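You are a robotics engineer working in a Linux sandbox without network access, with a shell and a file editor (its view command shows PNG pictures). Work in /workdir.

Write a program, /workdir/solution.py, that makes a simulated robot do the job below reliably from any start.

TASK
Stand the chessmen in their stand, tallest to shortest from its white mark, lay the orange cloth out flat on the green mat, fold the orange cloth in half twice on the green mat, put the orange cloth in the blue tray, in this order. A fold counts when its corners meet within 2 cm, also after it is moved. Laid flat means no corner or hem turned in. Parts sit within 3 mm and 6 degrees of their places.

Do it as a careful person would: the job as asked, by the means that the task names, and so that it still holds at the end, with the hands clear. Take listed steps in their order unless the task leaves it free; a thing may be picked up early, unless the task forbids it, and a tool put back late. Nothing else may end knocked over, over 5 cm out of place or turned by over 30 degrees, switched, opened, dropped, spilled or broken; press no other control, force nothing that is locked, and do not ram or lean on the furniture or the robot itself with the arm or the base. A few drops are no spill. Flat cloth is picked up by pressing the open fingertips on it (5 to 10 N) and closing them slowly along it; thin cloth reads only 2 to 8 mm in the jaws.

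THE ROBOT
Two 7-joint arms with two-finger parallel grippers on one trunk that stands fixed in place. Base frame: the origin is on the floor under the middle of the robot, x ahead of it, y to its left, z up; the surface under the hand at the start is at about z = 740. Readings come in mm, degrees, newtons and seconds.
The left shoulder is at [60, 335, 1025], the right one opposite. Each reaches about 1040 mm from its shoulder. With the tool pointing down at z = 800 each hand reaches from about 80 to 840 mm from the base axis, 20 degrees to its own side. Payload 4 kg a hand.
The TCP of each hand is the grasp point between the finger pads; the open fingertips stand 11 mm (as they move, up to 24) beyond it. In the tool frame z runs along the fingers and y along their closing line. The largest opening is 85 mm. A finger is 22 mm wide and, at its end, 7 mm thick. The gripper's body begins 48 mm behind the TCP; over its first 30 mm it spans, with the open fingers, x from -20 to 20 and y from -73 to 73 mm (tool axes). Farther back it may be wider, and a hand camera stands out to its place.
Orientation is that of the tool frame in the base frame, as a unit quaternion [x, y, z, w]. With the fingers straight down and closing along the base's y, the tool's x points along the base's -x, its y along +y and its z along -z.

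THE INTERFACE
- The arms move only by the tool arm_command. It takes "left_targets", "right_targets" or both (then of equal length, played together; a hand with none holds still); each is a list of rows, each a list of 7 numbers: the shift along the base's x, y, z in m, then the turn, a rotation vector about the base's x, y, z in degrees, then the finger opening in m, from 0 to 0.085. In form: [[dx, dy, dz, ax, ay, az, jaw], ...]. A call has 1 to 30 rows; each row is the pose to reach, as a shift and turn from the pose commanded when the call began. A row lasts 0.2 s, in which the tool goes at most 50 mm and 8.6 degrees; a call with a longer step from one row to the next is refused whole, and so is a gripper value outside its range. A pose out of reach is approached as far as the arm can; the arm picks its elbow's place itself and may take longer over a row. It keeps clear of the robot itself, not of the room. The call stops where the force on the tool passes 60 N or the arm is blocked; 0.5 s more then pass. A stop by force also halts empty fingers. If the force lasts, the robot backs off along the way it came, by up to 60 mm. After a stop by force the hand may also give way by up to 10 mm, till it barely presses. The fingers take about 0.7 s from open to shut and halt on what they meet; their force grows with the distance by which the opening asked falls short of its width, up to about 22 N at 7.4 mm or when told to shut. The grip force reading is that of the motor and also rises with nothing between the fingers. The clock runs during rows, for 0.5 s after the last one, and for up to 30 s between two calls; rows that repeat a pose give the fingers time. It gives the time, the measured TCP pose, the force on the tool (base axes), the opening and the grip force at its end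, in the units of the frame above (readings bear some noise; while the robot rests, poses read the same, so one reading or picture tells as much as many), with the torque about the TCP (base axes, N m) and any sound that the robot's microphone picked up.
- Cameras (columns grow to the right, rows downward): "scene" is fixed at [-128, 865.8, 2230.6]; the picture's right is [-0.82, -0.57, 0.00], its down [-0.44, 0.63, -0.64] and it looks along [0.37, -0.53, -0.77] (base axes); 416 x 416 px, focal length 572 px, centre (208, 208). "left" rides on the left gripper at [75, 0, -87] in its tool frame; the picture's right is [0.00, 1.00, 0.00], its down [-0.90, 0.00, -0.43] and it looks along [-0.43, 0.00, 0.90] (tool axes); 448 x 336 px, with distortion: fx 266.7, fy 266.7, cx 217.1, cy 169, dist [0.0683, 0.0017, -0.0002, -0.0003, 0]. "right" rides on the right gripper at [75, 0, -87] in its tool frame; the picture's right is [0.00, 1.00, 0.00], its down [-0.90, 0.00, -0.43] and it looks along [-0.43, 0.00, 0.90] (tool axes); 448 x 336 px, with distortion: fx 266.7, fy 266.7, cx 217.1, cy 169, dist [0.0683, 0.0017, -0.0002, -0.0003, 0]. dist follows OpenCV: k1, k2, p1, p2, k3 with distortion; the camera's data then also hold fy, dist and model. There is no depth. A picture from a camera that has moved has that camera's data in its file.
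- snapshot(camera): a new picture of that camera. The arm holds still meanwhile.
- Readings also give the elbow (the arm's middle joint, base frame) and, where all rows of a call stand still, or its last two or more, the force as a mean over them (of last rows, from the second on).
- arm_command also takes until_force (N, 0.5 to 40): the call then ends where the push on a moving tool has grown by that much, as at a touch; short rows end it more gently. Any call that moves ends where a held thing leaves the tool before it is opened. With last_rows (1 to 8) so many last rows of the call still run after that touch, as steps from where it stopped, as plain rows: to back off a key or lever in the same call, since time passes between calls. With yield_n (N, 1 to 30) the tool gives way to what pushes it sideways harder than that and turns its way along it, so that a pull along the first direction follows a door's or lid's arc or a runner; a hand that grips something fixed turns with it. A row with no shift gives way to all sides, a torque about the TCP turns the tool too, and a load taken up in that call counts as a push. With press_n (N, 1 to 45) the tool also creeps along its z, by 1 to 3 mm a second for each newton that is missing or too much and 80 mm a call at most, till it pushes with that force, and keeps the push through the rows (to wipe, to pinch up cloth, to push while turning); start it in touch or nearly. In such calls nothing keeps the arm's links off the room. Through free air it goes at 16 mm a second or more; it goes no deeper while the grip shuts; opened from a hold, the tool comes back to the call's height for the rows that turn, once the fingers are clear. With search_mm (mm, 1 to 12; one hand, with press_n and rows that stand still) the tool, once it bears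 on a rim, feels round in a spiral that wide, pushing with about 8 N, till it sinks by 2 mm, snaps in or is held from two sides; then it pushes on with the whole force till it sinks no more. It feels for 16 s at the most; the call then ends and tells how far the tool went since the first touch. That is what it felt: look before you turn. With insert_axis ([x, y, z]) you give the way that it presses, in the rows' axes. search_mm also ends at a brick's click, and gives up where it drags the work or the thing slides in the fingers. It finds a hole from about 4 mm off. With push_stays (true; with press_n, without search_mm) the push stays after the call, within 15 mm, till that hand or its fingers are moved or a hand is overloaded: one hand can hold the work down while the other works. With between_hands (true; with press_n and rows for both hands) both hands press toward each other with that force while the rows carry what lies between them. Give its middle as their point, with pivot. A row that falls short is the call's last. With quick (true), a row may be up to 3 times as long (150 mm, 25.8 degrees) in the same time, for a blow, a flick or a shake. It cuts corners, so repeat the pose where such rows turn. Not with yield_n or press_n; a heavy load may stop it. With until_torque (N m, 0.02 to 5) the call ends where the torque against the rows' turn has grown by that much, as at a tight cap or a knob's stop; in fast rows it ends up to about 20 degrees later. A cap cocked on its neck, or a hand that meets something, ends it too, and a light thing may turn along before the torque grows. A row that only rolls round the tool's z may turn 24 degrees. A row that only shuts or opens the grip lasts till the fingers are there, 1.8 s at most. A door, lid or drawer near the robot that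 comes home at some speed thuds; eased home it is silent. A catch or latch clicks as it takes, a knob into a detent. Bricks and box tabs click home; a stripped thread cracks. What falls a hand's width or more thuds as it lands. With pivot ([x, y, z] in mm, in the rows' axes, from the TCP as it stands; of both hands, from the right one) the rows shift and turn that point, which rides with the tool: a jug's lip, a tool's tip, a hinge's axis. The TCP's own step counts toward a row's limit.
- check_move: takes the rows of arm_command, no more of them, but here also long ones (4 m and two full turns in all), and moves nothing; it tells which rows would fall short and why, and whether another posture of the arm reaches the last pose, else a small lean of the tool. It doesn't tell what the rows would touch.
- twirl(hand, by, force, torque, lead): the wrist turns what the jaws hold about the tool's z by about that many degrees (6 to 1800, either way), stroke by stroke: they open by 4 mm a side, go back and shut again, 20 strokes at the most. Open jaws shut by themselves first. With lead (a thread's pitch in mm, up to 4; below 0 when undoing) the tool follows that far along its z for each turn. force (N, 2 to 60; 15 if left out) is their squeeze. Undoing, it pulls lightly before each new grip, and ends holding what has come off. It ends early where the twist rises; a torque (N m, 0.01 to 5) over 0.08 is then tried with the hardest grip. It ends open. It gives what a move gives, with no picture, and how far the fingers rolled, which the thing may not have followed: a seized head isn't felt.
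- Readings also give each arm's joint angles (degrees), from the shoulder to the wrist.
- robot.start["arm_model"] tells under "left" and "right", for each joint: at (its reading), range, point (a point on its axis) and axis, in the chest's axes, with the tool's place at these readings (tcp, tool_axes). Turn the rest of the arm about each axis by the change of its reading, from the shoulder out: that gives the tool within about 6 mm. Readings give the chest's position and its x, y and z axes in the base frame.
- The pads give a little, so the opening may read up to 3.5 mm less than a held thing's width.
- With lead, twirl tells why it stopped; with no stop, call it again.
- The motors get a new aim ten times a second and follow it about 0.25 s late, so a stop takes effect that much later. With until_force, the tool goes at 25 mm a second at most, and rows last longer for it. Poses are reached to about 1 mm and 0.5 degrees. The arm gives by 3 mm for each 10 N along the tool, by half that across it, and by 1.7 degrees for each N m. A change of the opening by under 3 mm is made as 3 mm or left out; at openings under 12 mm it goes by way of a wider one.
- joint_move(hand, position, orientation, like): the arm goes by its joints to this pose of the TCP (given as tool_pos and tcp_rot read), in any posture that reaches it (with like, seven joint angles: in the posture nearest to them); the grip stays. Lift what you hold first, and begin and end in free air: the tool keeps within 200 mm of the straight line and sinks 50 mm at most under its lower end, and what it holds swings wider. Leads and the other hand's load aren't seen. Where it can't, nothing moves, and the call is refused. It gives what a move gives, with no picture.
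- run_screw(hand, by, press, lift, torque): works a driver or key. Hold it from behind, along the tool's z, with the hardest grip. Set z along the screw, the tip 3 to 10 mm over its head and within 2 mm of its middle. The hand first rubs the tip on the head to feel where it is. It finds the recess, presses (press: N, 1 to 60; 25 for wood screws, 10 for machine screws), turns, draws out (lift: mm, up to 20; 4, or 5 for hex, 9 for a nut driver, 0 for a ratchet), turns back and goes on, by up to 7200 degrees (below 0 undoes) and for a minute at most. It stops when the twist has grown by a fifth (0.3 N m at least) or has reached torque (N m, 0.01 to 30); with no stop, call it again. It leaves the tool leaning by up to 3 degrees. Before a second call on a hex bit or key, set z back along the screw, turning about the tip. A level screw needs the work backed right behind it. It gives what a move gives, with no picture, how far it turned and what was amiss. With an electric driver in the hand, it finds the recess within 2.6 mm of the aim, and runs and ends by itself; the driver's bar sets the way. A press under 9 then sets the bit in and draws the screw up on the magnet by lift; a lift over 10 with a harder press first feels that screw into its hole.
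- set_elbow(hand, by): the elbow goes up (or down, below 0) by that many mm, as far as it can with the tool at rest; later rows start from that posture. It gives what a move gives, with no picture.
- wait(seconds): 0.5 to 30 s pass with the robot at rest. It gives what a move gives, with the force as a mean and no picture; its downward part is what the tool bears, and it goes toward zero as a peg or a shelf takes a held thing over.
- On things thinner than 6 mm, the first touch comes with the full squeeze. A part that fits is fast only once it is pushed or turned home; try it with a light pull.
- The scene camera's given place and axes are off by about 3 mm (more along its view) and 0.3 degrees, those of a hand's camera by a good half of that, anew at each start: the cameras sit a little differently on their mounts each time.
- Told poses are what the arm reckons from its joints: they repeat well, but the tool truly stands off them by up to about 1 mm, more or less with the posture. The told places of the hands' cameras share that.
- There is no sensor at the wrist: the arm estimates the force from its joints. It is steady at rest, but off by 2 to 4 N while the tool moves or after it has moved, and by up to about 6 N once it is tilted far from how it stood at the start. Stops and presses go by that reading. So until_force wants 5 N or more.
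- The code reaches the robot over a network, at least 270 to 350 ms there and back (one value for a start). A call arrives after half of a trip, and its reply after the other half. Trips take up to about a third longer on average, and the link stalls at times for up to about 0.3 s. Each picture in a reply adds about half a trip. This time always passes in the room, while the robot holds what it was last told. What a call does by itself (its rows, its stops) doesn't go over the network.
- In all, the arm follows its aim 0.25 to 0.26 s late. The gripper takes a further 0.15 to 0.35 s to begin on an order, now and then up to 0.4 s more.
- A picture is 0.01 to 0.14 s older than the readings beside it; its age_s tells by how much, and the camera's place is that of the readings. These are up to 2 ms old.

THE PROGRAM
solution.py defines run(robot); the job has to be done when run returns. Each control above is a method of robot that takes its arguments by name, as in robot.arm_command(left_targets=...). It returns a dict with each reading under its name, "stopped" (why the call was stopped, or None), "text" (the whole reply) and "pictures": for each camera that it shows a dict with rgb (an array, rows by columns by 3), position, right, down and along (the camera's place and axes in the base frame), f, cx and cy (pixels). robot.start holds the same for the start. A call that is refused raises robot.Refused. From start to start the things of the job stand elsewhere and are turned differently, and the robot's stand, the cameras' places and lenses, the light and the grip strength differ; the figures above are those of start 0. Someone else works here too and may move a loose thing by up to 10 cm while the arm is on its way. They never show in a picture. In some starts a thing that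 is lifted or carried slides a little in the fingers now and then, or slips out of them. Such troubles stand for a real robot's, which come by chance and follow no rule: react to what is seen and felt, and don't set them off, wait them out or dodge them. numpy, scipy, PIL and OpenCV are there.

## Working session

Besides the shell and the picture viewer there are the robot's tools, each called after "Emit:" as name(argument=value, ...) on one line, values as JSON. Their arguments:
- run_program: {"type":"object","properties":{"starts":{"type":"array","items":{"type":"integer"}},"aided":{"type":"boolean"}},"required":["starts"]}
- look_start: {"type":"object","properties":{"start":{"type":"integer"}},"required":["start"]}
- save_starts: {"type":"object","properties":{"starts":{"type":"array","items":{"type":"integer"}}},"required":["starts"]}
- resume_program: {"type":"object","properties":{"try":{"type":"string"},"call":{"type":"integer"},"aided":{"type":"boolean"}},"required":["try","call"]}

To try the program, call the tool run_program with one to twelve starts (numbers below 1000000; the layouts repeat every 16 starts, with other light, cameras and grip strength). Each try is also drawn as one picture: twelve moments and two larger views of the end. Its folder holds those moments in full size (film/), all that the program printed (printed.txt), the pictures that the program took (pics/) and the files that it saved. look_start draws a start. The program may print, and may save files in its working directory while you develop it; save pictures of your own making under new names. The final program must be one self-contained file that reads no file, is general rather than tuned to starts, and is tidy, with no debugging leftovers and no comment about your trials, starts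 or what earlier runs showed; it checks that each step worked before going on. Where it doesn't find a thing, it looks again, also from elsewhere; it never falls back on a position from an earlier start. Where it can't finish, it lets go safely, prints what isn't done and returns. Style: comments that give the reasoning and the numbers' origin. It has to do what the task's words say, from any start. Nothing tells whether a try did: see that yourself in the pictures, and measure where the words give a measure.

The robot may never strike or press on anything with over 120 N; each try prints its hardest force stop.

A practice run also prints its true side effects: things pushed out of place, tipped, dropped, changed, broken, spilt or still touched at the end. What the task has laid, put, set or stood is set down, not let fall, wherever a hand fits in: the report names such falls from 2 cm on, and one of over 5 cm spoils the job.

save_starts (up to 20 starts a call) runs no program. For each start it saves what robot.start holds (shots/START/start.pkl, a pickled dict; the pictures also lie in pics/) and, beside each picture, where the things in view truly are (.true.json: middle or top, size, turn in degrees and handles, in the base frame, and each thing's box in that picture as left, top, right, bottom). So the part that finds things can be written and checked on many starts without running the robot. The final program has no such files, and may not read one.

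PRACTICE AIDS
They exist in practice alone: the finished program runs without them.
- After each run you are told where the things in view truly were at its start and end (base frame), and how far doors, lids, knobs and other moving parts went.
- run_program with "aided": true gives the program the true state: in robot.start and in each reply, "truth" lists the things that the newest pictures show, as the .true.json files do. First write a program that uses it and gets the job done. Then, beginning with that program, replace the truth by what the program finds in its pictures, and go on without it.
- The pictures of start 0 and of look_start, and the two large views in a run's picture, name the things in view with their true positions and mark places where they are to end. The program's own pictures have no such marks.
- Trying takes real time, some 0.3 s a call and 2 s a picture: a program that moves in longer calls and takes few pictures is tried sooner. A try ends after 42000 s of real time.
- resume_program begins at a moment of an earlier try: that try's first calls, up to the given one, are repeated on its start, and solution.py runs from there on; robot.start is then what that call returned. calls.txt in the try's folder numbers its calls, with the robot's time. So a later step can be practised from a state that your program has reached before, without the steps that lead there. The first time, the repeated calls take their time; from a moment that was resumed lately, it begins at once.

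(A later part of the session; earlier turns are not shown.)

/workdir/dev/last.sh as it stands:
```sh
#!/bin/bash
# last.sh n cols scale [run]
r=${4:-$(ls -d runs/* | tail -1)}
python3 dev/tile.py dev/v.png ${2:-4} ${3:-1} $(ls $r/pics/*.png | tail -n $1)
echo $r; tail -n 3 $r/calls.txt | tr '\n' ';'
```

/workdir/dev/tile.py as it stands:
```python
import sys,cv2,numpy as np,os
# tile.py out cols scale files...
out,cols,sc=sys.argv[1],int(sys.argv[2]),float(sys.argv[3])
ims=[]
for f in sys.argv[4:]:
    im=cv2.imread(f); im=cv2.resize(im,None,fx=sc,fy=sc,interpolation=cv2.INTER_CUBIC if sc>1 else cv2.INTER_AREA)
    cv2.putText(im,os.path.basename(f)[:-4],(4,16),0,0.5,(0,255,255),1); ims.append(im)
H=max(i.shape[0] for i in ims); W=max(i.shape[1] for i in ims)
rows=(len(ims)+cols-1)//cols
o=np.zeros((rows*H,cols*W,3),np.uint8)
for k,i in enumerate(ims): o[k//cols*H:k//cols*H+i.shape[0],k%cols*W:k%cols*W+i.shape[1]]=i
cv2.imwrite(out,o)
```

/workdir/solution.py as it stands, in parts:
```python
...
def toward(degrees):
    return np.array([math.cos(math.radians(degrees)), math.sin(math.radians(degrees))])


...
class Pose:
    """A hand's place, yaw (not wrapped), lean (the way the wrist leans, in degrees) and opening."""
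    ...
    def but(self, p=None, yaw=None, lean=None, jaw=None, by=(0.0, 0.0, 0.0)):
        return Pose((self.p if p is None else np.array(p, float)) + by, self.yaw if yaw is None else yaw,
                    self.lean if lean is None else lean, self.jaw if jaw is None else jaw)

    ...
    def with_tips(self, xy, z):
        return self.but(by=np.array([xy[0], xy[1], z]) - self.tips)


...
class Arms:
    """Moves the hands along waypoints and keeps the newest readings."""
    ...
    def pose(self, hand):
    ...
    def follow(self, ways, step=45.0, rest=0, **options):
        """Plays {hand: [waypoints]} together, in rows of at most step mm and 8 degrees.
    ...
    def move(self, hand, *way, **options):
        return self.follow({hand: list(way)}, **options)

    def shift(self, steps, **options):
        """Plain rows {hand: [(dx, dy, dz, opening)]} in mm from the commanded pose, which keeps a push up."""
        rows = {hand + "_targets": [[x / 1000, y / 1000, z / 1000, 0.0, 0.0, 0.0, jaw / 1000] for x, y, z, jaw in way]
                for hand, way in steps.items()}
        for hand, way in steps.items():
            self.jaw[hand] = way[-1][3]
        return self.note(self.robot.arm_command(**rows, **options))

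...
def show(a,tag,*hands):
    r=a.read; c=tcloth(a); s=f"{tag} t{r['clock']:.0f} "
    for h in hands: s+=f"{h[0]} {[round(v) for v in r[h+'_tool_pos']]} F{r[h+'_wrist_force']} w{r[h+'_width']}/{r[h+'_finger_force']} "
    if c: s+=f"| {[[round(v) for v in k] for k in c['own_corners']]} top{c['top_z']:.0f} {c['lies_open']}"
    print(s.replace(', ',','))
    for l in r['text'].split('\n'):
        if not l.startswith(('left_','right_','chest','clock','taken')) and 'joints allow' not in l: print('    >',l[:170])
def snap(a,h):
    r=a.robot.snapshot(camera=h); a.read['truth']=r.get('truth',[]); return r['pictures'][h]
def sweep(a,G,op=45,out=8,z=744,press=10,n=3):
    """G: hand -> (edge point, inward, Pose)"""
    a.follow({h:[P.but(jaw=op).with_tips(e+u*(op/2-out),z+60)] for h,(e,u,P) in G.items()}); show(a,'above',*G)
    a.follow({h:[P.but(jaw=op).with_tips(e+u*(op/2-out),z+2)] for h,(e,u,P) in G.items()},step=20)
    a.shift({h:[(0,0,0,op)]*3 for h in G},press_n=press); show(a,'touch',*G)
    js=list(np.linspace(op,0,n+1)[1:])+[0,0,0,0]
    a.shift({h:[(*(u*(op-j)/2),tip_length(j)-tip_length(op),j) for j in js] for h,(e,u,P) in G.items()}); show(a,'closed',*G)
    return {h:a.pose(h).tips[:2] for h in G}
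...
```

```bash
cd /workdir && cat dev/parts/base0.py dev/kin.py; cat runs/020_start0/printed.txt; cat runs/020_start0/calls.txt | tail -n 20; ls runs/020_start0 runs/020_start0/pics
```

```text
import math, time, pickle
import numpy as np, cv2
from scipy.spatial.transform import Rotation as Rot

DOWN = np.diag([-1.0, 1.0, -1.0])
def rz(d): return Rot.from_euler('z', d, degrees=True).as_matrix()
def ry(d): return Rot.from_euler('y', d, degrees=True).as_matrix()
def rx(d): return Rot.from_euler('x', d, degrees=True).as_matrix()
def down(yaw=0, pitch=0): return rz(yaw) @ ry(pitch) @ DOWN

class Bot:
    def __init__(s, robot):
        s.r = robot; s.last = robot.start
        s.jaw = {h: min(85, robot.start[h+'_width']) for h in ('left','right')}
    def pos(s,h): return np.array(s.last[h+'_tool_pos'],float)
    def rot(s,h): return Rot.from_quat(s.last[h+'_tcp_rot']).as_matrix()
    def take(s,rep):
        d=dict(s.last); d.update(rep); s.last=d; return rep
    def go(s, goals, step=45, turn=8, hold=0, **kw):
        n=1; info={}
        for h,(p,R,j) in goals.items():
            p0,R0=s.pos(h),s.rot(h)
            d=np.zeros(3) if p is None else np.array(p,float)-p0
            w=np.zeros(3) if R is None else Rot.from_matrix(R@R0.T).as_rotvec(degrees=True)
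            if j is not None: s.jaw[h]=j
            info[h]=(d,w)
            n=max(n,math.ceil(np.linalg.norm(d)/step),math.ceil(np.linalg.norm(w)/turn))
        done=0
        while done<n:
            k=min(30-hold,n-done)
            rows={h+'_targets':[list(d*i/n/1000)+list(w*i/n)+[s.jaw[h]/1000] for i in list(range(1,k+1))+[k]*hold] for h,(d,w) in info.items()}
            rep=s.take(s.r.arm_command(**rows,**kw)); done+=k
            if rep['stopped']: print('stopped',rep['stopped']); break
        return rep
    def move(s,h,p=None,R=None,j=None,**kw): return s.go({h:(p,R,j)},**kw)
    def snap(s,c): return s.take(s.r.snapshot(camera=c))['pictures'][c]
    def aim(s,h,target,dist,yaw=0,elev=90):
        # camera looks at target from dist, elev degrees above the level
        R=down(yaw, (elev-64.5))
        along=R@np.array([-0.43,0,0.903]); cam=np.array(target)-along*dist
        return cam-R@np.array([75,0,-87.]),R
def things(rep,name): return [t for t in rep.get('truth',{}).get('things',rep.get('truth',[])) if name in t['name']] if isinstance(rep.get('truth'),dict) else [t for t in rep.get('truth',[]) if name in t['name']]
def cloth(rep):
    t=things(rep,'cloth'); return t[0] if t else None
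def show(b,tag,h='right'):
    r=b.last; c=cloth(r)
    print(tag,'t',r['clock'],h,r[h+'_tool_pos'],'F',r[h+'_wrist_force'],'w',r[h+'_width'],r[h+'_finger_force'],'stop',r['stopped'],'| cloth',c and (c['own_corners'],c['top_z'],c['lies_open']),'real %.0f'%(time.time()-T0))
    for l in r['text'].split('\n'):
        if not l.startswith(('left_','right_','chest','clock','taken')) and 'joints allow' not in l: print('    >',l)
T0=time.time()
def path(b, ways, step=45, turn=8, hold=0, **kw):
    """ways: {hand:[(p,R,j),...]} equal length"""
    hs=list(ways); cur={h:(b.pos(h),b.rot(h),b.jaw[h]) for h in hs}; seq={h:[] for h in hs}
    for k in range(len(ways[hs[0]])):
        n=1; seg={}
        for h in hs:
            p,R,j=ways[h][k]; p0,R0,j0=cur[h]
            p=p0 if p is None else np.array(p,float); R=R0 if R is None else R; j=j0 if j is None else j
            w=Rot.from_matrix(R@R0.T).as_rotvec(degrees=True)
            n=max(n,math.ceil(np.linalg.norm(p-p0)/step),math.ceil(np.linalg.norm(w)/turn)); seg[h]=(p0,R0,p,w,j); cur[h]=(p,R,j)
        for h in hs:
            p0,R0,p,w,j=seg[h]
            seq[h]+=[(p0+(p-p0)*i/n,Rot.from_rotvec(w*i/n,degrees=True).as_matrix()@R0,j) for i in range(1,n+1)]
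    for h in hs: seq[h]+=[seq[h][-1]]*hold; b.jaw[h]=cur[h][2]
    for i in range(0,len(seq[hs[0]]),30):
        rows={h+'_targets':[list((p-b.pos(h))/1000)+list(Rot.from_matrix(R@b.rot(h).T).as_rotvec(degrees=True))+[j/1000] for p,R,j in seq[h][i:i+30]] for h in hs}
        rep=b.take(b.r.arm_command(**rows,**kw))
        if rep['stopped']: print('stopped',rep['stopped']); break
    return rep
def corners(b): return np.array(cloth(b.last)['own_corners'])
def yaw_for(h,ang):
    # closing line at angle ang (deg, base) -> yaw in the hand's range
    y=(ang-90)%180
    return y if h=='left' else (y-180 if y>0 else 0)
def pinch(b,goals,z=744,op=36,press=7):
    path(b,{h:[([p[0],p[1],z+70],down(y),op)] for h,(p,y) in goals.items()})
    path(b,{h:[([p[0],p[1],z+25],down(y),op)] for h,(p,y) in goals.items()},step=20)
    for h in goals:
        b.take(b.r.arm_command(**{h+'_targets':[[0,0,0,0,0,0,j/1000] for j in [op,op,op]+list(np.linspace(op,0,7)[1:])+[0,0]]},press_n=press)); b.jaw[h]=0
        show(b,'pinch',h)
def ang(v): return math.degrees(math.atan2(v[1],v[0]))
def unit(v): v=np.array(v,float); return v/np.linalg.norm(v)
def both(b,pts,g,y0=-80,**kw):
    return path(b,{'left':[([x,y0+g/2,z],down(a),None) for x,z,a in pts],'right':[([x,y0-g/2,z],down(-a),None) for x,z,a in pts]},**kw)
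def pinch2(b,goals,z=744,op=30,press=7):
    path(b,{h:[([p[0],p[1],z+70],down(y),op)] for h,(p,y) in goals.items()})
    path(b,{h:[([p[0],p[1],z+23],down(y),op)] for h,(p,y) in goals.items()},step=20)
    b.take(b.r.arm_command(**{h+'_targets':[[0,0,0,0,0,0,j/1000] for j in [op,op,op]+list(np.linspace(op,0,4)[1:])+[0,0]] for h in goals},press_n=press))
    for h in goals: b.jaw[h]=0; show(b,'pinch',h)
def dart(c,i,inset=24):
    d=unit(unit(c[(i+1)%4,:2]-c[i,:2])+unit(c[(i-1)%4,:2]-c[i,:2]))
    return c[i,:2]+d*inset, (ang(d))%360-180
def rowsj(b,h,js,**kw):
    t=b.last['clock']; r=b.take(b.r.arm_command(**{h+'_targets':[[0,0,0,0,0,0,j/1000] for j in js]},**kw)); b.jaw[h]=js[-1]
    print('   jaw',js[-1],'dt %.1f'%(r['clock']-t),'z',r[h+'_tool_pos'][2],'F',r[h+'_wrist_force'],'w',r[h+'_width'],r[h+'_finger_force'],r['stopped'])
def tipz(op): return 24-60+math.sqrt(60**2-(op/2-5)**2)
def pinch3(b,goals,z=744,op=50,press=7,n=1,approach=True):
    if approach: path(b,{h:[([p[0],p[1],z+70],down(y),op)] for h,(p,y) in goals.items()})
    path(b,{h:[([p[0],p[1],z+tipz(op)+1],down(y),op)] for h,(p,y) in goals.items()},step=20)
    t=b.last['clock']
    b.take(b.r.arm_command(**{h+'_targets':[[0,0,0,0,0,0,op/1000]]*3 for h in goals},press_n=press))
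    for h in goals: print('   touch',b.pos(h)[2],b.last[h+'_wrist_force'])
    js=list(np.linspace(op,0,n+1)[1:])+[0,0,0,0]
    b.take(b.r.arm_command(**{h+'_targets':[[0,0,(tipz(j)-tipz(op))/1000,0,0,0,j/1000] for j in js] for h in goals}))
    for h in goals:
        b.jaw[h]=0; r=b.last; print('   closed dt %.1f'%(r['clock']-t),'z',r[h+'_tool_pos'][2],'F',r[h+'_wrist_force'],'w',r[h+'_width'],r[h+'_finger_force'],r['stopped'])
def spread(b,goals,z=744,op=20,press=4):
    # goals: hand:(p,yaw,delta)
    path(b,{h:[([p[0],p[1],z+70],down(y),op)] for h,(p,y,d) in goals.items()})
    path(b,{h:[([p[0],p[1],z+tipz(op)+1],down(y),op)] for h,(p,y,d) in goals.items()},step=20)
    fr=[0,0,0,.2,.4,.6,.8,1,1]
    b.take(b.r.arm_command(**{h+'_targets':[[d[0]*f/1000,d[1]*f/1000,0,0,0,0,op/1000] for f in fr] for h,(p,y,d) in goals.items()},press_n=press))
    for h in goals: show(b,'spread',h)
    path(b,{h:[(b.pos(h)+[0,0,60],None,op)] for h in goals}); show(b,'up')
def park(b):
    path(b,{'left':[([430,-70,1070],down(0),85)],'right':[([450,-380,1000],down(0),85)]}); b.snap('left'); show(b,'park')
def fold1(b,ins=15,side=22,op=50,end=18,tilt=0,zend=774,back=0,rel=40,mode='x'):
    b.snap('left'); c=corners(b)
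    G={};T={}
    for h,i,j,k,s in(('left',1,0,2,1),('right',2,3,1,-1)):
        u=unit(c[j,:2]-c[i,:2]); v=unit(c[k,:2]-c[i,:2])
        G[h]=(c[i,:2]+u*ins+v*side,{'x':90*s,'dart':45*s,'y':0}[mode]); T[h]=c[j,:2]-u*end+v*side
    path(b,{h:[([p[0],p[1],900],down(y),op)] for h,(p,y) in G.items()})
    pinch3(b,G,op=op); show(b,'p'); b.snap('left')
    ways={h:[] for h in G}
    for h,(p,y) in G.items():
        for f,z,t in((0.05,790,0),(0.4,885,0.3),(0.6,885,0.6),(0.93,795,1),(1,zend,1)):
            q=p+(T[h]-p)*f; Rt=ry(-tilt*t)
            tip=np.array([q[0],q[1],z-24]); R=Rt@down(y)
            ways[h].append((tip-R[:,2]*24+[0,0,11*math.sin(math.radians(tilt*t))],R,0))
    path(b,ways,step=25,hold=1); show(b,'over'); b.snap('left')
    path(b,{h:[(None,None,rel)] for h in G},hold=1); show(b,'open'); b.snap('left')
    path(b,{h:[(b.pos(h)+[-back,0,15],None,rel),(b.pos(h)+[-back,0,100],None,rel)] for h in G},step=20)
    park(b); c=corners(b); print('miss',c[1]-c[0],c[2]-c[3])
def sweep(b,h,edge,u,yaw,op=55,out=10,tilt=2,z=744,press=7,n=4,share=1.0,base=None):
    """edge: point on the edge, u: unit inward."""
    u3=np.r_[u,0]; p=edge+u*(op/2-out)
    R=Rot.from_rotvec(np.cross(u3,[0,0,1])*tilt,degrees=True).as_matrix()@down(yaw)
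    tip=np.r_[p,z]
    path(b,{h:[(tip-R[:,2]*tipz(op)+[0,0,70],R,op)]})
    path(b,{h:[(tip-R[:,2]*tipz(op)+[0,0,2.5],R,op)]},step=20)
    b.take(b.r.arm_command(**{h+'_targets':[[0,0,0,0,0,0,op/1000]]*3},press_n=press))
    print('   touch',b.pos(h),b.last[h+'_wrist_force'],b.last[h+'_wrist_torque']); b.snap(h)
    js=list(np.linspace(op,0,n+1)[1:])+[0,0,0,0]
    b.take(b.r.arm_command(**{h+'_targets':[list(u*(op-j)/2000*share)+[(tipz(j)-tipz(op))/1000,0,0,0,j/1000] for j in js]})); b.jaw[h]=0
    show(b,'closed',h); b.snap(h)
def frame(u,cam,lean=0,tilt=0):
    """closing line along u (inward), camera toward cam; wrist leans to the camera side by lean; outer finger lower by tilt"""
    x=np.r_[cam,0]; z=np.array([0,0,-1.]); R=np.c_[x,np.cross(z,x),z]
    R=R@ry(-lean)
    return Rot.from_rotvec(np.cross(np.r_[u,0],[0,0,1])*tilt,degrees=True).as_matrix()@R
def tcp_for(p,z,R,op):
    # lowest fingertip edge at height z, fingertips' middle over p
    t=np.r_[p,z]-R[:,2]*tipz(op); t[2]+=11*abs(R[2,0]); return t
def sweep2(b,G,op=45,out=8,z=744,press=7,n=3,snap=True):
    P={h:e+u*(op/2-out) for h,(e,u,R) in G.items()}
    path(b,{h:[(tcp_for(P[h],z+70,R,op),R,op)] for h,(e,u,R) in G.items()}); show(b,'above',list(G)[0])
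    path(b,{h:[(tcp_for(P[h],z+2.5,R,op),R,op)] for h,(e,u,R) in G.items()},step=20)
    b.take(b.r.arm_command(**{h+'_targets':[[0,0,0,0,0,0,op/1000]]*3 for h in G},press_n=press))
    for h in G: print('   touch',b.pos(h),b.last[h+'_wrist_force'])
    js=list(np.linspace(op,0,n+1)[1:])+[0,0,0,0]
    b.take(b.r.arm_command(**{h+'_targets':[list(u*(op-j)/2000)+[(tipz(j)-tipz(op))/1000,0,0,0,j/1000] for j in js] for h,(e,u,R) in G.items()}))
    for h in G:
        b.jaw[h]=0; show(b,'closed',h)
        if snap: b.snap(h)
    return {h:e+u*(op-out) for h,(e,u,R) in G.items()}
import pickle, numpy as np
from scipy.spatial.transform import Rotation as Rot
from scipy.optimize import least_squares
S=pickle.load(open('/workdir/shots/0/start.pkl','rb'))
DOWN = np.diag([-1.0, 1.0, -1.0])
def rz(d): return Rot.from_euler('z', d, degrees=True).as_matrix()
def ry(d): return Rot.from_euler('y', d, degrees=True).as_matrix()
def rx(d): return Rot.from_euler('x', d, degrees=True).as_matrix()
def fk(h,q):
    m=S['arm_model'][h]; R=np.eye(3); t=np.zeros(3); pts=[]
    for p,a,d in zip(m['point'],m['axis'],np.array(q)-m['at']):
        p=np.array(p); pts.append(R@p+t)
        r=Rot.from_rotvec(np.array(a)/np.linalg.norm(a)*np.radians(d)).as_matrix()
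        t=t+R@(p-r@p); R=R@r
    c=np.array(S['chest position'])
    return R@np.array(m['tcp'])+t+c, R@np.array(m['tool_axes']).T, np.array(pts)+c
def ik(h,p,R,q0=None,wel=0.02):
    m=S['arm_model'][h]; rg=np.array(m['range']); q0=np.array(m['at'] if q0 is None else q0,float)
    def f(q):
        P,Q,pts=fk(h,q)
        return np.r_[P-p,Rot.from_matrix(Q@R.T).as_rotvec(degrees=True)*3,wel*(q-q0)*[1,1,1,0,0,0,0]]
    r=least_squares(f,np.clip(q0,rg[:,0]+3,rg[:,1]-3),bounds=(rg[:,0]+1,rg[:,1]-1))
    return r.x,np.linalg.norm(r.fun[:6]),fk(h,r.x)[2][3]
if __name__=='__main__':
    np.set_printoptions(precision=0,suppress=True,linewidth=200)
    for h in('left','right'):
        for p in([400,0,770],[650,0,770],[400,300*(1 if h=='left' else -1),770],[750,300*(1 if h=='left' else -1),770],[550,0,1160]):
            q,e,el=ik(h,p,rz(60 if h=='left' else -60)@DOWN); print(h,p,q,round(e,1),el)
-7.105427357601002e-15 5.329070518200751e-15
above t217 l [402,58,827] F[0.7,-0.2,-1.3] w45.2/0.1 r [510,56,829] F[1.1,-0.3,0.6] w45.2/0.0 | [[377,75,749],[373,66,766],[375,-221,745],[384,-219,745]] top766 0.5
touch t220 l [402,58,767] F[-0.2,1.1,10.3] w46.0/1.4 r [510,56,768] F[2.5,-0.3,7.8] w46.0/1.1 | [[376,76,750],[378,67,766],[377,-216,745],[386,-217,745]] top778 0.49
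closed t222 l [403,35,770] F[-0.8,1.6,12.2] w7.2/7.7 r [508,36,770] F[1.6,3.6,5.4] w2.4/21.7 | [[376,38,746],[387,22,785],[378,-216,745],[387,-217,745]] top785 0.44
[18.6, 45.5, -31.5, 106.4, 36.0, 35.8, 109.0] [34.3, 60.3, -4.5, 60.7, -1.8, 69.5, -35.8] -0.45836379150819084 -179.76966551819424
mid t226 l [402,-51,868] F[-0.3,-0.5,-0.8] w3.2/21.9 r [508,-53,871] F[2.4,-0.9,-0.9] w2.4/21.9 | [[375,-49,844],[381,-66,880],[378,-216,745],[387,-217,745]] top881 0.31
over t230 l [404,-183,782] F[0.7,-0.8,2.9] w3.6/21.9 r [512,-183,781] F[2.4,-0.9,4.6] w2.4/21.3 | [[377,-181,758],[380,-196,793],[380,-218,745],[387,-217,745]] top793 0.24
open t232 l [404,-201,778] F[0.9,-0.5,-1.7] w45.2/0.0 r [511,-201,779] F[1.6,0.6,-0.2] w45.2/0.1 | [[379,-207,777],[376,-231,769],[378,-222,745],[387,-218,745]] top783 0.25
up t235 l [404,-216,879] F[0.2,-1.3,-1.8] w45.2/0.1 r [511,-216,880] F[2.2,0.7,-0.1] w45.2/0.1 | [[375,-223,769],[372,-237,745],[379,-222,745],[387,-218,745]] top770 0.27
end t238 | [[375,-223,769],[372,-237,745],[379,-222,745],[387,-218,745]] top770 0.27
98 205.0 s arm_command
99 205.5 s snapshot
100 206.0 s snapshot
101 212.2 s arm_command
102 213.7 s arm_command
103 216.7 s arm_command
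104 218.2 s arm_command
105 219.7 s arm_command
106 222.4 s arm_command
107 222.8 s snapshot
108 223.3 s snapshot
109 226.3 s arm_command
110 226.7 s snapshot
111 229.5 s arm_command
112 229.9 s snapshot
113 232.2 s arm_command
114 232.6 s snapshot
115 234.8 s arm_command
116 237.5 s arm_command
117 237.9 s snapshot
runs/020_start0:
calls.txt
film
film.png
pics
printed.txt
solution.py

runs/020_start0/pics:
137_left.json
137_left.png
138_left.json
138_left.png
146_left.json
146_left.png
147_right.json
147_right.png
149_left.json
149_left.png
152_left.json
152_left.png
154_left.json
154_left.png
157_left.json
157_left.png
```

```bash
cd /workdir && python3 dev/tile.py dev/v.png 3 1 runs/020_start0/pics/{138_left,146_left,147_right,149_left,154_left,157_left}.png; python3 dev/tile.py dev/v2.png 3 1 shots/0/pics/000_{scene,left,right}.png shots/7/pics/000_{scene,left,right}.png
```

```text
(no output)
```

View /workdir/dev/v.png

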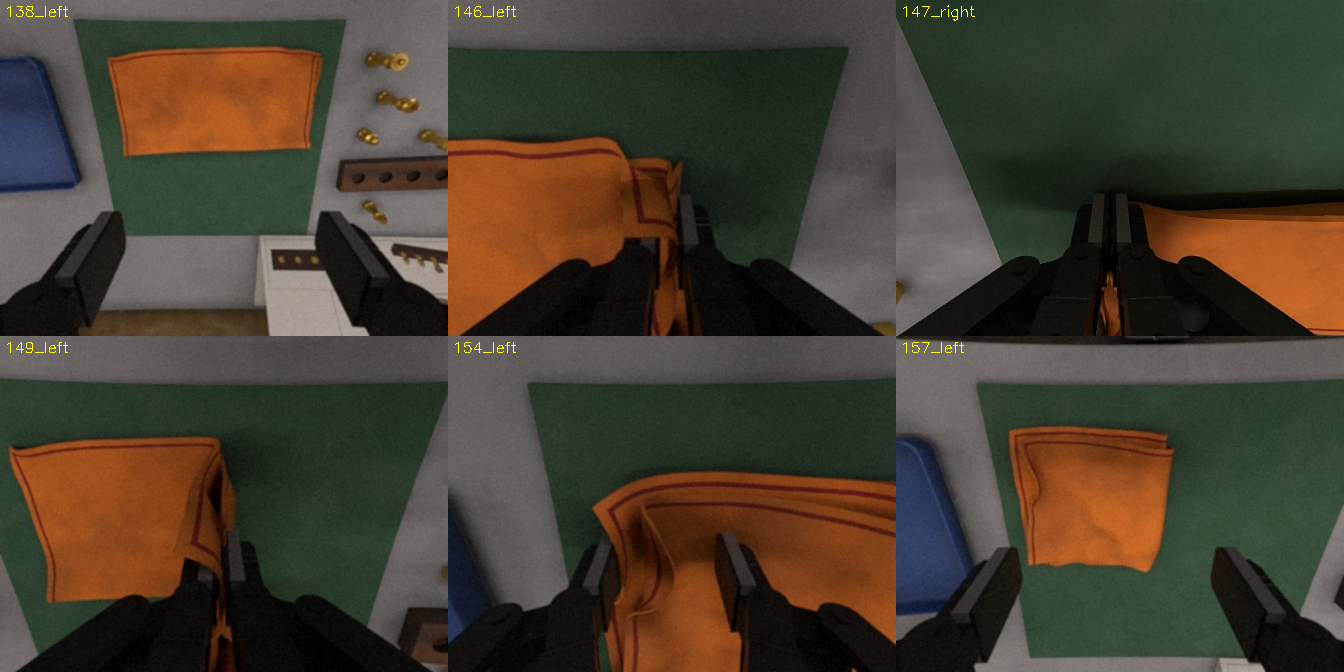

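View /workdir/dev/v2.png

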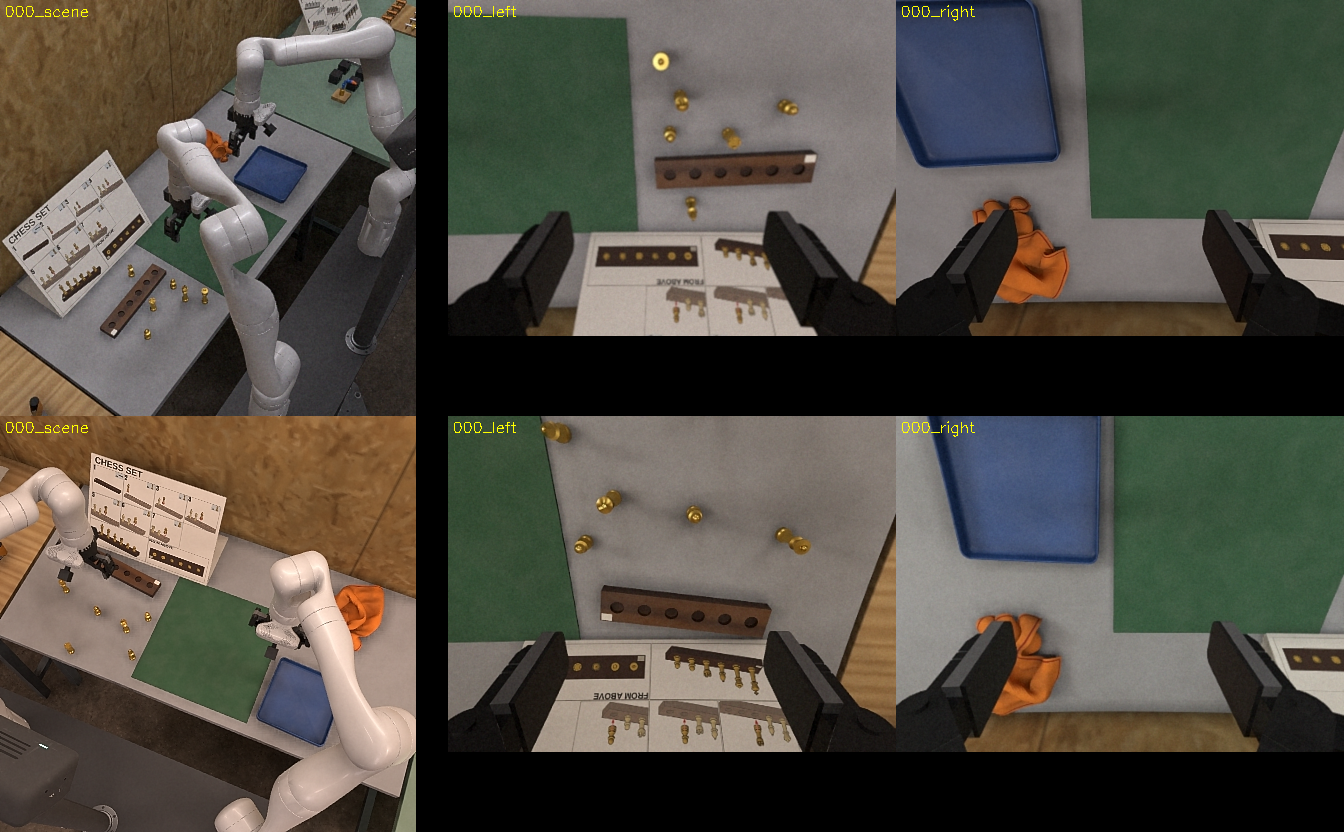

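```bash
cd /workdir && cat > dev/parts/run.py <<'EOF'
def run(robot):
    a=Arms(robot); snap(a,'left'); show(a,'start')
    # pat the curled corner
    a.follow({'left':[Pose((400,150,1000),20)],'right':[Pose((420,-300,950),-90,jaw=20)]})
    P=Pose((0,0,0),-90,jaw=20)
    a.move('right',P.with_tips((388,-210),800))
    a.move('right',P.with_tips((388,-210),749),step=15)
    a.shift({'right':[(0,0,0,20)]*4},press_n=6); show(a,'pat','right')
    a.move('right',P.with_tips((388,-210),860),step=20); snap(a,'right'); show(a,'up','right')
    u=np.array([0,-1.])
    a.move('right',Pose((447,-100,900),-180,jaw=45))
    G={'right':(np.array([447,-85.]),u,Pose((0,0,0),-180,-u*3.5))}
    snap(a,'right')
    Q=sweep(a,G)['right']; snap(a,'right')
    P=G['right'][2].but(jaw=0)
    a.move('right',P.with_tips(Q+u*20,790),P.with_tips(Q+u*90,900),step=25); snap(a,'right'); show(a,'lift','right'); snap(a,'left'); snap(a,'scene')
    T=np.array([482,-406+75-37.])
    a.move('right',P.with_tips(T+u*110,900),step=25); snap(a,'right'); show(a,'over','right')
    a.move('right',P.with_tips(T+u*110,862),P.with_tips(T+u*60,820),step=15); snap(a,'right'); show(a,'half','right')
    a.move('right',P.with_tips(T+u*10,770),P.with_tips(T,750),step=15); snap(a,'right'); show(a,'down','right')
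    a.move('right',a.pose('right').but(by=[0,18,0],jaw=45),rest=3); show(a,'open','right'); snap(a,'right')
    a.move('right',a.pose('right').but(by=[0,10,100]),step=20)
    a.move('right',Pose((520,-406,920),-180)); snap(a,'right'); show(a,'end','right')
EOF
cat dev/parts/{10_motion,dbg,exp1,run}.py > solution.py
```

```text
(no output)
```

Emit:
resume_program(try="020_start0", call=117, aided=true)

```text
start 0: the program ran to its end; ended at 281 s after 29 calls; force stops 0; side effects: none; picture: runs/021_start0/film.png
truly, at the start (base frame, mm): walnut display stand middle [554.0, 265.0, 750.0], turned -87.0 degrees; brass king middle [433.0, 175.0, 780.0], turned -81.0 degrees; brass queen middle [381.0, 147.0, 775.0], turned 129.0 degrees; brass bishop middle [622.0, 198.0, 770.0], turned -60.0 degrees; brass rook middle [492.0, 254.0, 765.0], turned 3.0 degrees; brass pawn middle [489.0, 160.0, 761.0], turned -56.0 degrees; brass pawn middle [449.0, 334.0, 761.0], turned 17.0 degrees; orange cloth middle [748.0, -397.0, 759.0], its own corners [[668.0, -360.0, 741.0], [669.0, -449.0, 754.0], [839.0, -386.0, 751.0], [753.0, -307.0, 746.0]], 31% lying open; green mat top [512.0, -80.0, 744.0], turned 90.0 degrees; blue tray top [482.0, -406.0, 744.0], turned 93.0 degrees; blue tray middle [482.0, -406.0, 752.0], turned -87.0 degrees; chessmen leaflet middle [786.0, 220.0, 873.0], turned -90.0 degrees
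truly, at the end (base frame, mm): walnut display stand middle [554.0, 265.0, 750.0], turned -87.0 degrees; brass king middle [433.0, 175.0, 780.0], turned -81.0 degrees; brass queen middle [381.0, 147.0, 775.0], turned 129.0 degrees; brass bishop middle [622.0, 198.0, 770.0], turned -60.0 degrees; brass rook middle [492.0, 254.0, 765.0], turned 3.0 degrees; brass pawn middle [489.0, 160.0, 761.0], turned -56.0 degrees; brass pawn middle [449.0, 334.0, 761.0], turned 17.0 degrees; orange cloth middle [488.0, -398.0, 753.0], its own corners [[414.0, -462.0, 745.0], [429.0, -485.0, 745.0], [418.0, -438.0, 747.0], [427.0, -440.0, 745.0]], 27% lying open; green mat top [512.0, -80.0, 744.0], turned 90.0 degrees; blue tray top [482.0, -406.0, 744.0], turned 93.0 degrees; blue tray middle [482.0, -406.0, 752.0], turned -87.0 degrees; chessmen leaflet middle [786.0, 220.0, 873.0], turned -90.0 degrees
start t238 | [[375,-223,769],[372,-237,745],[379,-222,745],[387,-218,745]] top770 0.27
pat t247 r [388,-209,773] F[0.5,0.1,5.7] w20.4/0.1 | [[386,-229,749],[371,-237,745],[379,-222,746],[387,-218,745]] top774 0.26
up t249 r [387,-210,882] F[0.8,-0.3,-0.6] w20.4/0.0 | [[381,-230,755],[372,-237,745],[379,-222,745],[387,-218,745]] top768 0.27
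above t255 r [447,-98,827] F[0.9,-1.1,1.1] w45.6/0.1 | [[381,-230,755],[372,-237,745],[379,-222,745],[387,-218,745]] top768 0.27
touch t258 r [448,-98,767] F[-0.3,-0.4,10.6] w46.4/1.4 | [[381,-230,755],[372,-237,745],[379,-222,745],[386,-218,745]] top769 0.26
closed t260 r [447,-118,770] F[-1.4,3.6,12.6] w4.0/21.9 | [[376,-226,752],[369,-233,745],[375,-218,746],[385,-215,745]] top775 0.23
lift t264 r [447,-211,917] F[0.9,0.7,1.0] w3.6/22.2 | [[382,-238,790],[399,-218,760],[389,-195,779],[390,-194,770]] top917 0.11
over t268 r [482,-476,924] F[0.4,0.6,0.4] w3.6/21.7 | [[417,-506,797],[435,-492,766],[425,-465,785],[426,-464,776]] top924 0.11
half t272 r [481,-427,844] F[0.7,-0.6,0.2] w3.6/22.0 | [[416,-483,746],[435,-505,745],[418,-442,746],[425,-444,745]] top846 0.17
down t274 r [483,-367,776] F[-0.1,-2.2,6.8] w4.0/21.8 | [[417,-476,745],[434,-501,745],[418,-439,747],[425,-443,745]] top783 0.24
open t276 r [482,-348,773] F[1.6,0.3,1.4] w45.6/0.0 | [[414,-462,745],[429,-485,745],[418,-438,747],[427,-440,745]] top780 0.26
end t281 r [521,-406,920] F[0.6,1.5,0.4] w85.2/0.0 | [[414,-462,745],[429,-485,745],[418,-438,747],[427,-440,745]] top780 0.27
```

```bash
cd /workdir && dev/last.sh 12 4 0.9
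```

```text
runs/021_start0
144 279.1 s arm_command;145 280.6 s arm_command;146 281.0 s snapshot;
```

View /workdir/dev/v.png

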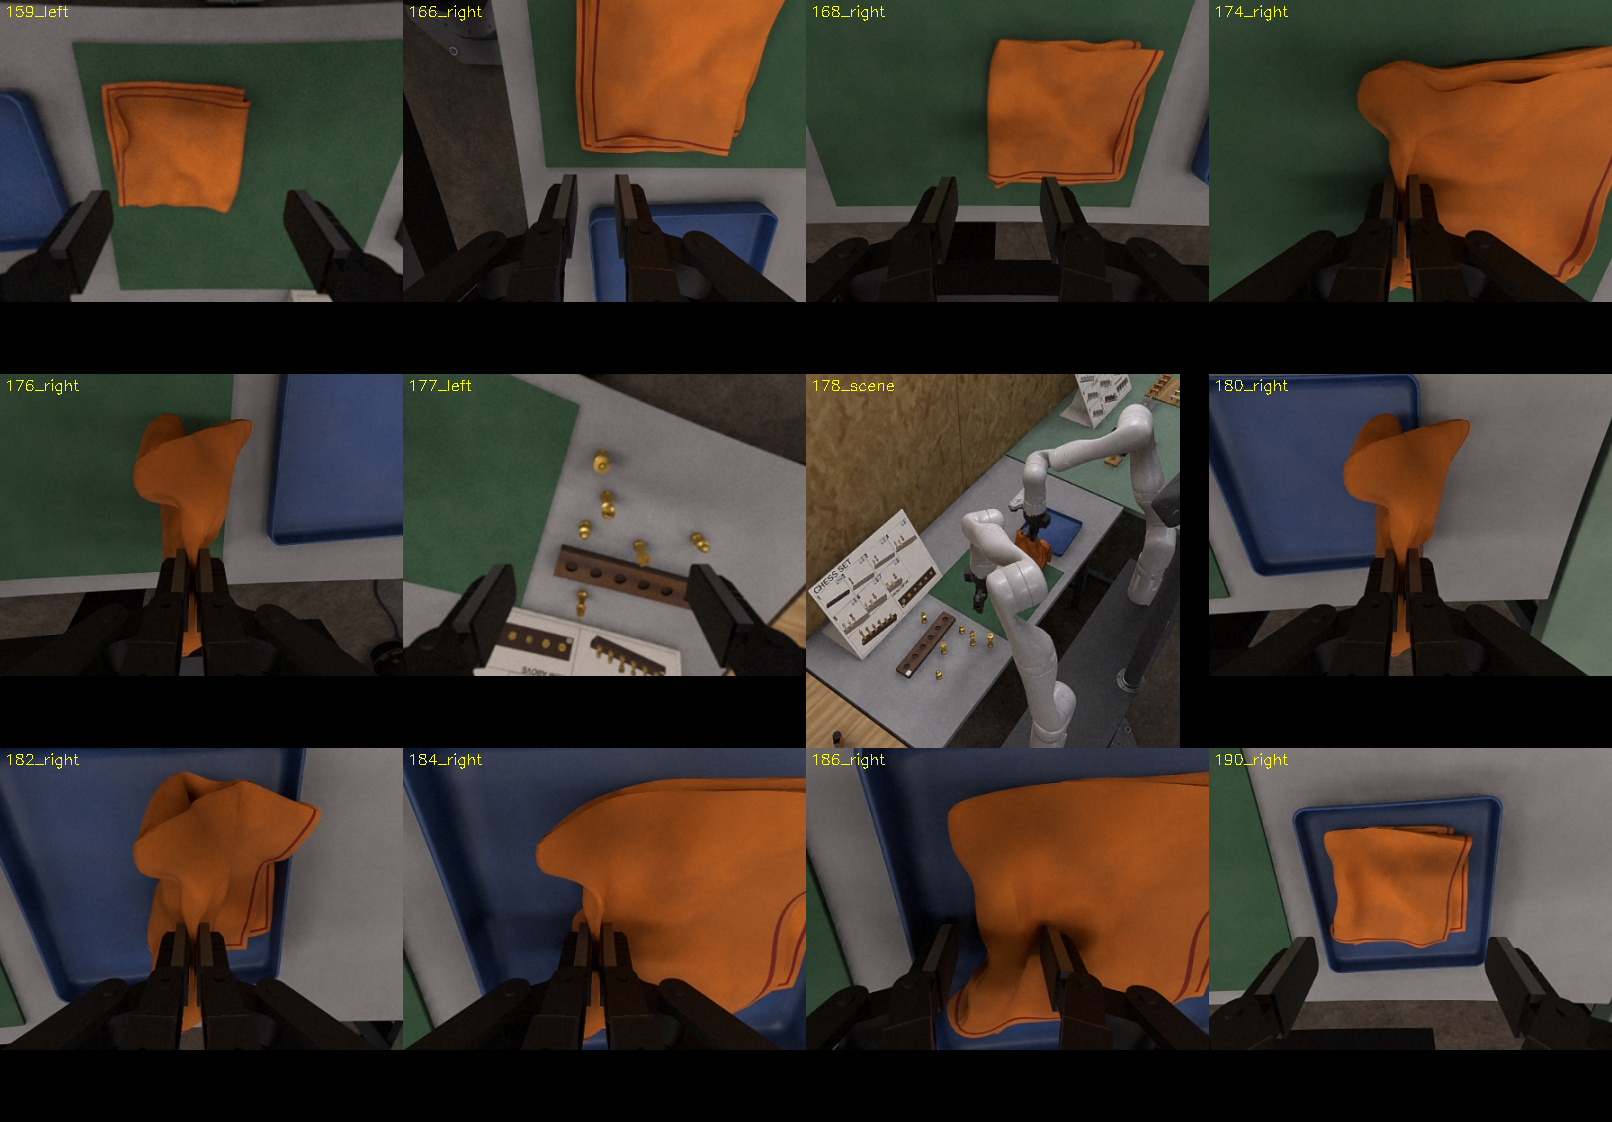

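```bash
cd /workdir && sed -n '118,130p' runs/021_start0/calls.txt && cat > dev/parts/run.py <<'EOF'
def run(robot):
    a=Arms(robot); snap(a,'right'); show(a,'start')
    u=np.array([0,1.])
    a.move('right',Pose((447,-220,900),-180,jaw=50))
    G={'right':(np.array([447,-232.]),u,Pose((0,0,0),-180,-u*3.5))}
    snap(a,'right')
    Q=sweep(a,G,op=50)['right']; snap(a,'right')
    P=G['right'][2].but(jaw=0)
    T=np.array([482,-406-75+42.])
    a.move('right',P.with_tips(Q-u*5,775),P.with_tips(Q-u*50,805),step=20); snap(a,'right'); show(a,'lift','right')
    a.move('right',P.with_tips(T+u*110,805),step=20); snap(a,'right'); show(a,'over','right')
    a.move('right',P.with_tips(T+u*40,785),P.with_tips(T+u*10,760),P.with_tips(T,750),step=15); snap(a,'right'); show(a,'down','right')
    a.move('right',a.pose('right').but(by=[0,-20,0],jaw=45),rest=3); show(a,'open','right'); snap(a,'right')
    a.move('right',a.pose('right').but(by=[0,-5,100]),step=20)
    a.move('right',Pose((520,-406,920),-180)); snap(a,'right'); show(a,'end','right')
EOF
cat dev/parts/{10_motion,dbg,exp1,run}.py > solution.py
```

```text
118 238.4 s snapshot
119 241.0 s arm_command
120 243.4 s arm_command
121 245.1 s arm_command
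122 246.7 s arm_command
123 248.9 s arm_command
124 249.3 s snapshot
125 252.8 s arm_command
126 253.1 s snapshot
127 254.6 s arm_command
128 256.1 s arm_command
129 257.6 s arm_command
130 259.9 s arm_command
```

Emit:
resume_program(try="021_start0", call=125, aided=true)

```text
start 0: the program ran to its end; ended at 279 s after 19 calls; force stops 0; side effects: none; picture: runs/022_start0/film.png
truly, at the start (base frame, mm): walnut display stand middle [554.0, 265.0, 750.0], turned -87.0 degrees; brass king middle [433.0, 175.0, 780.0], turned -81.0 degrees; brass queen middle [381.0, 147.0, 775.0], turned 129.0 degrees; brass bishop middle [622.0, 198.0, 770.0], turned -60.0 degrees; brass rook middle [492.0, 254.0, 765.0], turned 3.0 degrees; brass pawn middle [489.0, 160.0, 761.0], turned -56.0 degrees; brass pawn middle [449.0, 334.0, 761.0], turned 17.0 degrees; orange cloth middle [748.0, -397.0, 759.0], its own corners [[668.0, -360.0, 741.0], [669.0, -449.0, 754.0], [839.0, -386.0, 751.0], [753.0, -307.0, 746.0]], 31% lying open; green mat top [512.0, -80.0, 744.0], turned 90.0 degrees; blue tray top [482.0, -406.0, 744.0], turned 93.0 degrees; blue tray middle [482.0, -406.0, 752.0], turned -87.0 degrees; chessmen leaflet middle [786.0, 220.0, 873.0], turned -90.0 degrees
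truly, at the end (base frame, mm): walnut display stand middle [554.0, 265.0, 750.0], turned -87.0 degrees; brass king middle [433.0, 175.0, 780.0], turned -81.0 degrees; brass queen middle [381.0, 147.0, 775.0], turned 129.0 degrees; brass bishop middle [622.0, 198.0, 770.0], turned -60.0 degrees; brass rook middle [492.0, 254.0, 765.0], turned 3.0 degrees; brass pawn middle [489.0, 160.0, 761.0], turned -56.0 degrees; brass pawn middle [449.0, 334.0, 761.0], turned 17.0 degrees; orange cloth middle [476.0, -401.0, 753.0], its own corners [[410.0, -487.0, 756.0], [432.0, -505.0, 745.0], [429.0, -480.0, 745.0], [382.0, -334.0, 757.0]], 31% lying open; green mat top [512.0, -80.0, 744.0], turned 90.0 degrees; blue tray top [482.0, -406.0, 744.0], turned 93.0 degrees; blue tray middle [482.0, -406.0, 752.0], turned -87.0 degrees; chessmen leaflet middle [786.0, 220.0, 873.0], turned -90.0 degrees
start t253 | [[381,-230,755],[372,-237,745],[379,-222,745],[387,-218,745]] top768 0.27
above t257 r [447,-216,826] F[1.0,0.0,1.0] w50.4/0.1 | [[381,-230,755],[372,-237,745],[379,-222,745],[387,-218,745]] top768 0.27
touch t260 r [448,-216,766] F[1.2,-2.1,9.2] w51.2/1.3 | [[381,-230,756],[372,-237,745],[379,-222,745],[387,-218,745]] top768 0.27
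closed t262 r [449,-188,771] F[0.0,2.1,10.1] w6.8/9.3 | [[392,-182,796],[414,-225,765],[411,-218,758],[390,-218,752]] top796 0.23
lift t265 r [447,-240,824] F[0.7,0.6,-0.8] w4.8/21.5 | [[380,-244,838],[410,-278,816],[398,-263,811],[364,-226,752]] top838 0.23
over t268 r [482,-330,829] F[0.0,-0.3,0.1] w4.8/21.2 | [[415,-334,843],[446,-368,821],[434,-354,816],[368,-252,752]] top843 0.26
down t271 r [482,-440,774] F[0.4,2.1,1.5] w5.2/21.9 | [[416,-433,790],[446,-478,766],[430,-459,764],[379,-328,768]] top790 0.28
open t274 r [482,-461,773] F[0.4,0.6,-0.4] w45.2/0.0 | [[412,-484,764],[432,-505,745],[429,-480,745],[382,-335,757]] top798 0.31
end t278 r [520,-406,920] F[0.2,-0.2,1.1] w85.2/0.0 | [[410,-487,756],[432,-505,745],[429,-480,745],[382,-334,757]] top797 0.31
```

```bash
cd /workdir && dev/last.sh 8 4 0.8
```

```text
runs/022_start0
142 276.2 s arm_command;143 277.9 s arm_command;144 278.3 s snapshot;
```

View /workdir/dev/v.png

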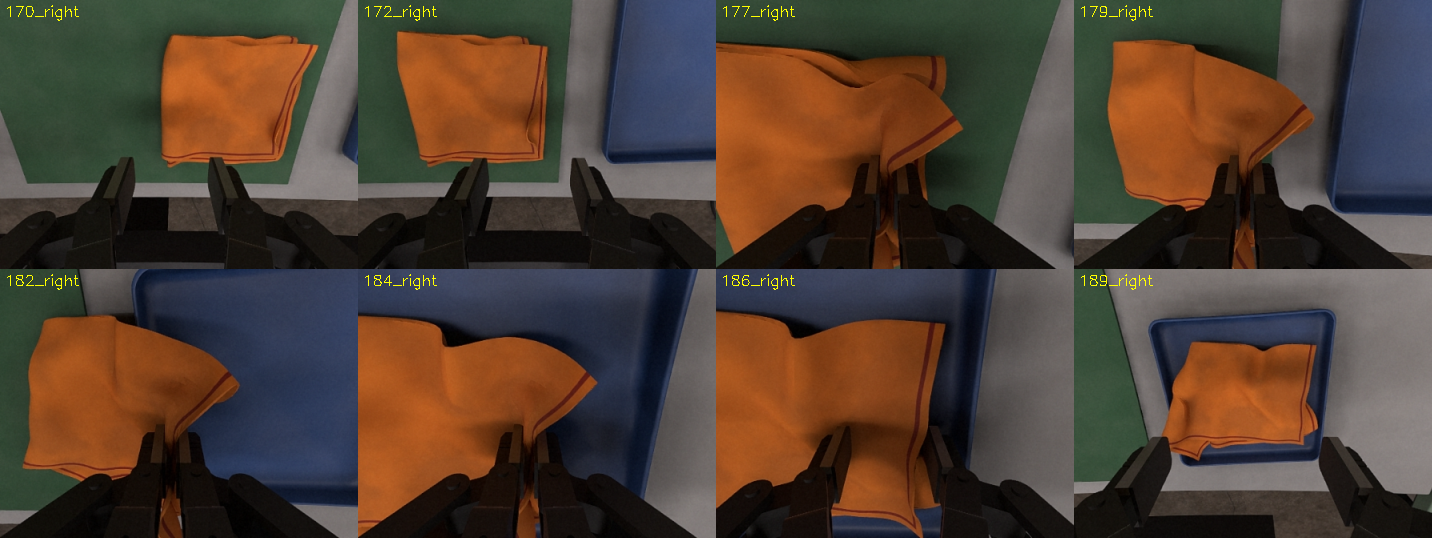

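```bash
cd /workdir && cat > dev/parts/run.py <<'EOF'
def run(robot):
    a=Arms(robot); snap(a,'right'); show(a,'start')
    u=np.array([0,-1.])
    a.move('right',Pose((447,-100,900),0,jaw=45))
    G={'right':(np.array([447,-85.]),u,Pose((0,0,0),0,-u*3.5))}
    Q=sweep(a,G,op=45)['right']; snap(a,'right')
    P=Pose((0,0,0),0,jaw=0)
    a.move('right',P.with_tips(Q+u*10,790),P.with_tips(Q+u*70,900),step=25); snap(a,'right'); show(a,'lift','right')
    u=toward(-87); T=np.array([482,-406])+u*(75-37+3)
    P=Pose((0,0,0),-177,jaw=0)
    a.move('right',P.with_tips(T-u*330,900),step=20); snap(a,'right'); show(a,'turned','right')
    a.move('right',P.with_tips(T-u*320,865),P.with_tips(T-u*230,790),step=20); snap(a,'right'); show(a,'trail','right')
    a.move('right',P.with_tips(T-u*90,790),step=20); snap(a,'right'); show(a,'over','right')
    a.move('right',P.with_tips(T-u*40,775),P.with_tips(T-u*10,756),P.with_tips(T,750),step=15); snap(a,'right'); show(a,'down','right')
    a.move('right',a.pose('right').but(by=[*(u*18),0],jaw=45),rest=3); show(a,'open','right'); snap(a,'right')
    a.move('right',a.pose('right').but(by=[0,-5,100]),step=20)
    a.move('right',Pose((520,-406,920),-180)); snap(a,'right'); show(a,'end','right')
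EOF
cat dev/parts/{10_motion,dbg,exp1,run}.py > solution.py
```

```text
(no output)
```

Emit:
resume_program(try="021_start0", call=125, aided=true)

```text
start 0: the program ran to its end; ended at 295 s after 24 calls; force stops 0; side effects: none; picture: runs/023_start0/film.png
truly, at the start (base frame, mm): walnut display stand middle [554.0, 265.0, 750.0], turned -87.0 degrees; brass king middle [433.0, 175.0, 780.0], turned -81.0 degrees; brass queen middle [381.0, 147.0, 775.0], turned 129.0 degrees; brass bishop middle [622.0, 198.0, 770.0], turned -60.0 degrees; brass rook middle [492.0, 254.0, 765.0], turned 3.0 degrees; brass pawn middle [489.0, 160.0, 761.0], turned -56.0 degrees; brass pawn middle [449.0, 334.0, 761.0], turned 17.0 degrees; orange cloth middle [748.0, -397.0, 759.0], its own corners [[668.0, -360.0, 741.0], [669.0, -449.0, 754.0], [839.0, -386.0, 751.0], [753.0, -307.0, 746.0]], 31% lying open; green mat top [512.0, -80.0, 744.0], turned 90.0 degrees; blue tray top [482.0, -406.0, 744.0], turned 93.0 degrees; blue tray middle [482.0, -406.0, 752.0], turned -87.0 degrees; chessmen leaflet middle [786.0, 220.0, 873.0], turned -90.0 degrees
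truly, at the end (base frame, mm): walnut display stand middle [554.0, 265.0, 750.0], turned -87.0 degrees; brass king middle [433.0, 175.0, 780.0], turned -81.0 degrees; brass queen middle [381.0, 147.0, 775.0], turned 129.0 degrees; brass bishop middle [622.0, 198.0, 770.0], turned -60.0 degrees; brass rook middle [492.0, 254.0, 765.0], turned 3.0 degrees; brass pawn middle [489.0, 160.0, 761.0], turned -56.0 degrees; brass pawn middle [449.0, 334.0, 761.0], turned 17.0 degrees; orange cloth middle [476.0, -414.0, 751.0], its own corners [[555.0, -351.0, 746.0], [537.0, -327.0, 745.0], [531.0, -342.0, 746.0], [526.0, -347.0, 745.0]], 28% lying open; green mat top [512.0, -80.0, 744.0], turned 90.0 degrees; blue tray top [482.0, -406.0, 744.0], turned 93.0 degrees; blue tray middle [482.0, -406.0, 752.0], turned -87.0 degrees; chessmen leaflet middle [786.0, 220.0, 873.0], turned -90.0 degrees
start t253 | [[381,-230,755],[372,-237,745],[379,-222,745],[387,-218,745]] top768 0.27
above t261 r [446,-98,826] F[-0.2,0.4,0.8] w45.6/0.0 | [[381,-230,755],[372,-237,745],[379,-222,745],[387,-218,745]] top768 0.27
touch t264 r [447,-98,767] F[0.2,0.1,10.0] w46.0/1.0 | [[381,-230,755],[372,-237,745],[379,-222,745],[387,-218,745]] top769 0.26
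closed t267 r [448,-120,771] F[-1.3,-0.6,10.4] w4.0/21.9 | [[375,-228,752],[368,-234,745],[375,-218,746],[385,-215,745]] top776 0.23
lift t271 r [447,-193,919] F[1.4,0.0,-0.2] w3.6/21.8 | [[379,-213,790],[391,-192,767],[387,-186,784],[398,-187,783]] top923 0.09
turned t278 r [467,-117,924] F[0.3,-0.2,0.2] w3.6/22.4 | [[534,-97,792],[517,-113,766],[521,-120,783],[517,-126,788]] top927 0.09
trail t282 r [472,-217,815] F[1.0,0.4,0.7] w3.6/22.2 | [[541,-120,745],[522,-106,745],[525,-150,745],[516,-156,745]] top818 0.2
over t285 r [479,-357,813] F[1.0,1.8,-0.1] w3.6/21.9 | [[545,-255,745],[530,-231,745],[525,-250,745],[520,-260,745]] top816 0.23
down t288 r [484,-447,774] F[1.2,2.7,2.3] w3.6/21.3 | [[554,-338,747],[537,-313,745],[531,-329,746],[525,-334,745]] top781 0.24
open t291 r [485,-465,774] F[2.5,0.5,-0.5] w45.2/0.1 | [[555,-351,746],[537,-327,745],[531,-342,746],[526,-347,745]] top772 0.28
end t295 r [520,-406,920] F[-0.1,-0.3,-0.1] w85.2/0.0 | [[555,-351,746],[537,-327,745],[531,-342,746],[526,-347,745]] top772 0.28
```

```bash
cd /workdir && dev/last.sh 8 4 0.8
```

```text
runs/023_start0
147 293.3 s arm_command;148 294.8 s arm_command;149 295.1 s snapshot;
```

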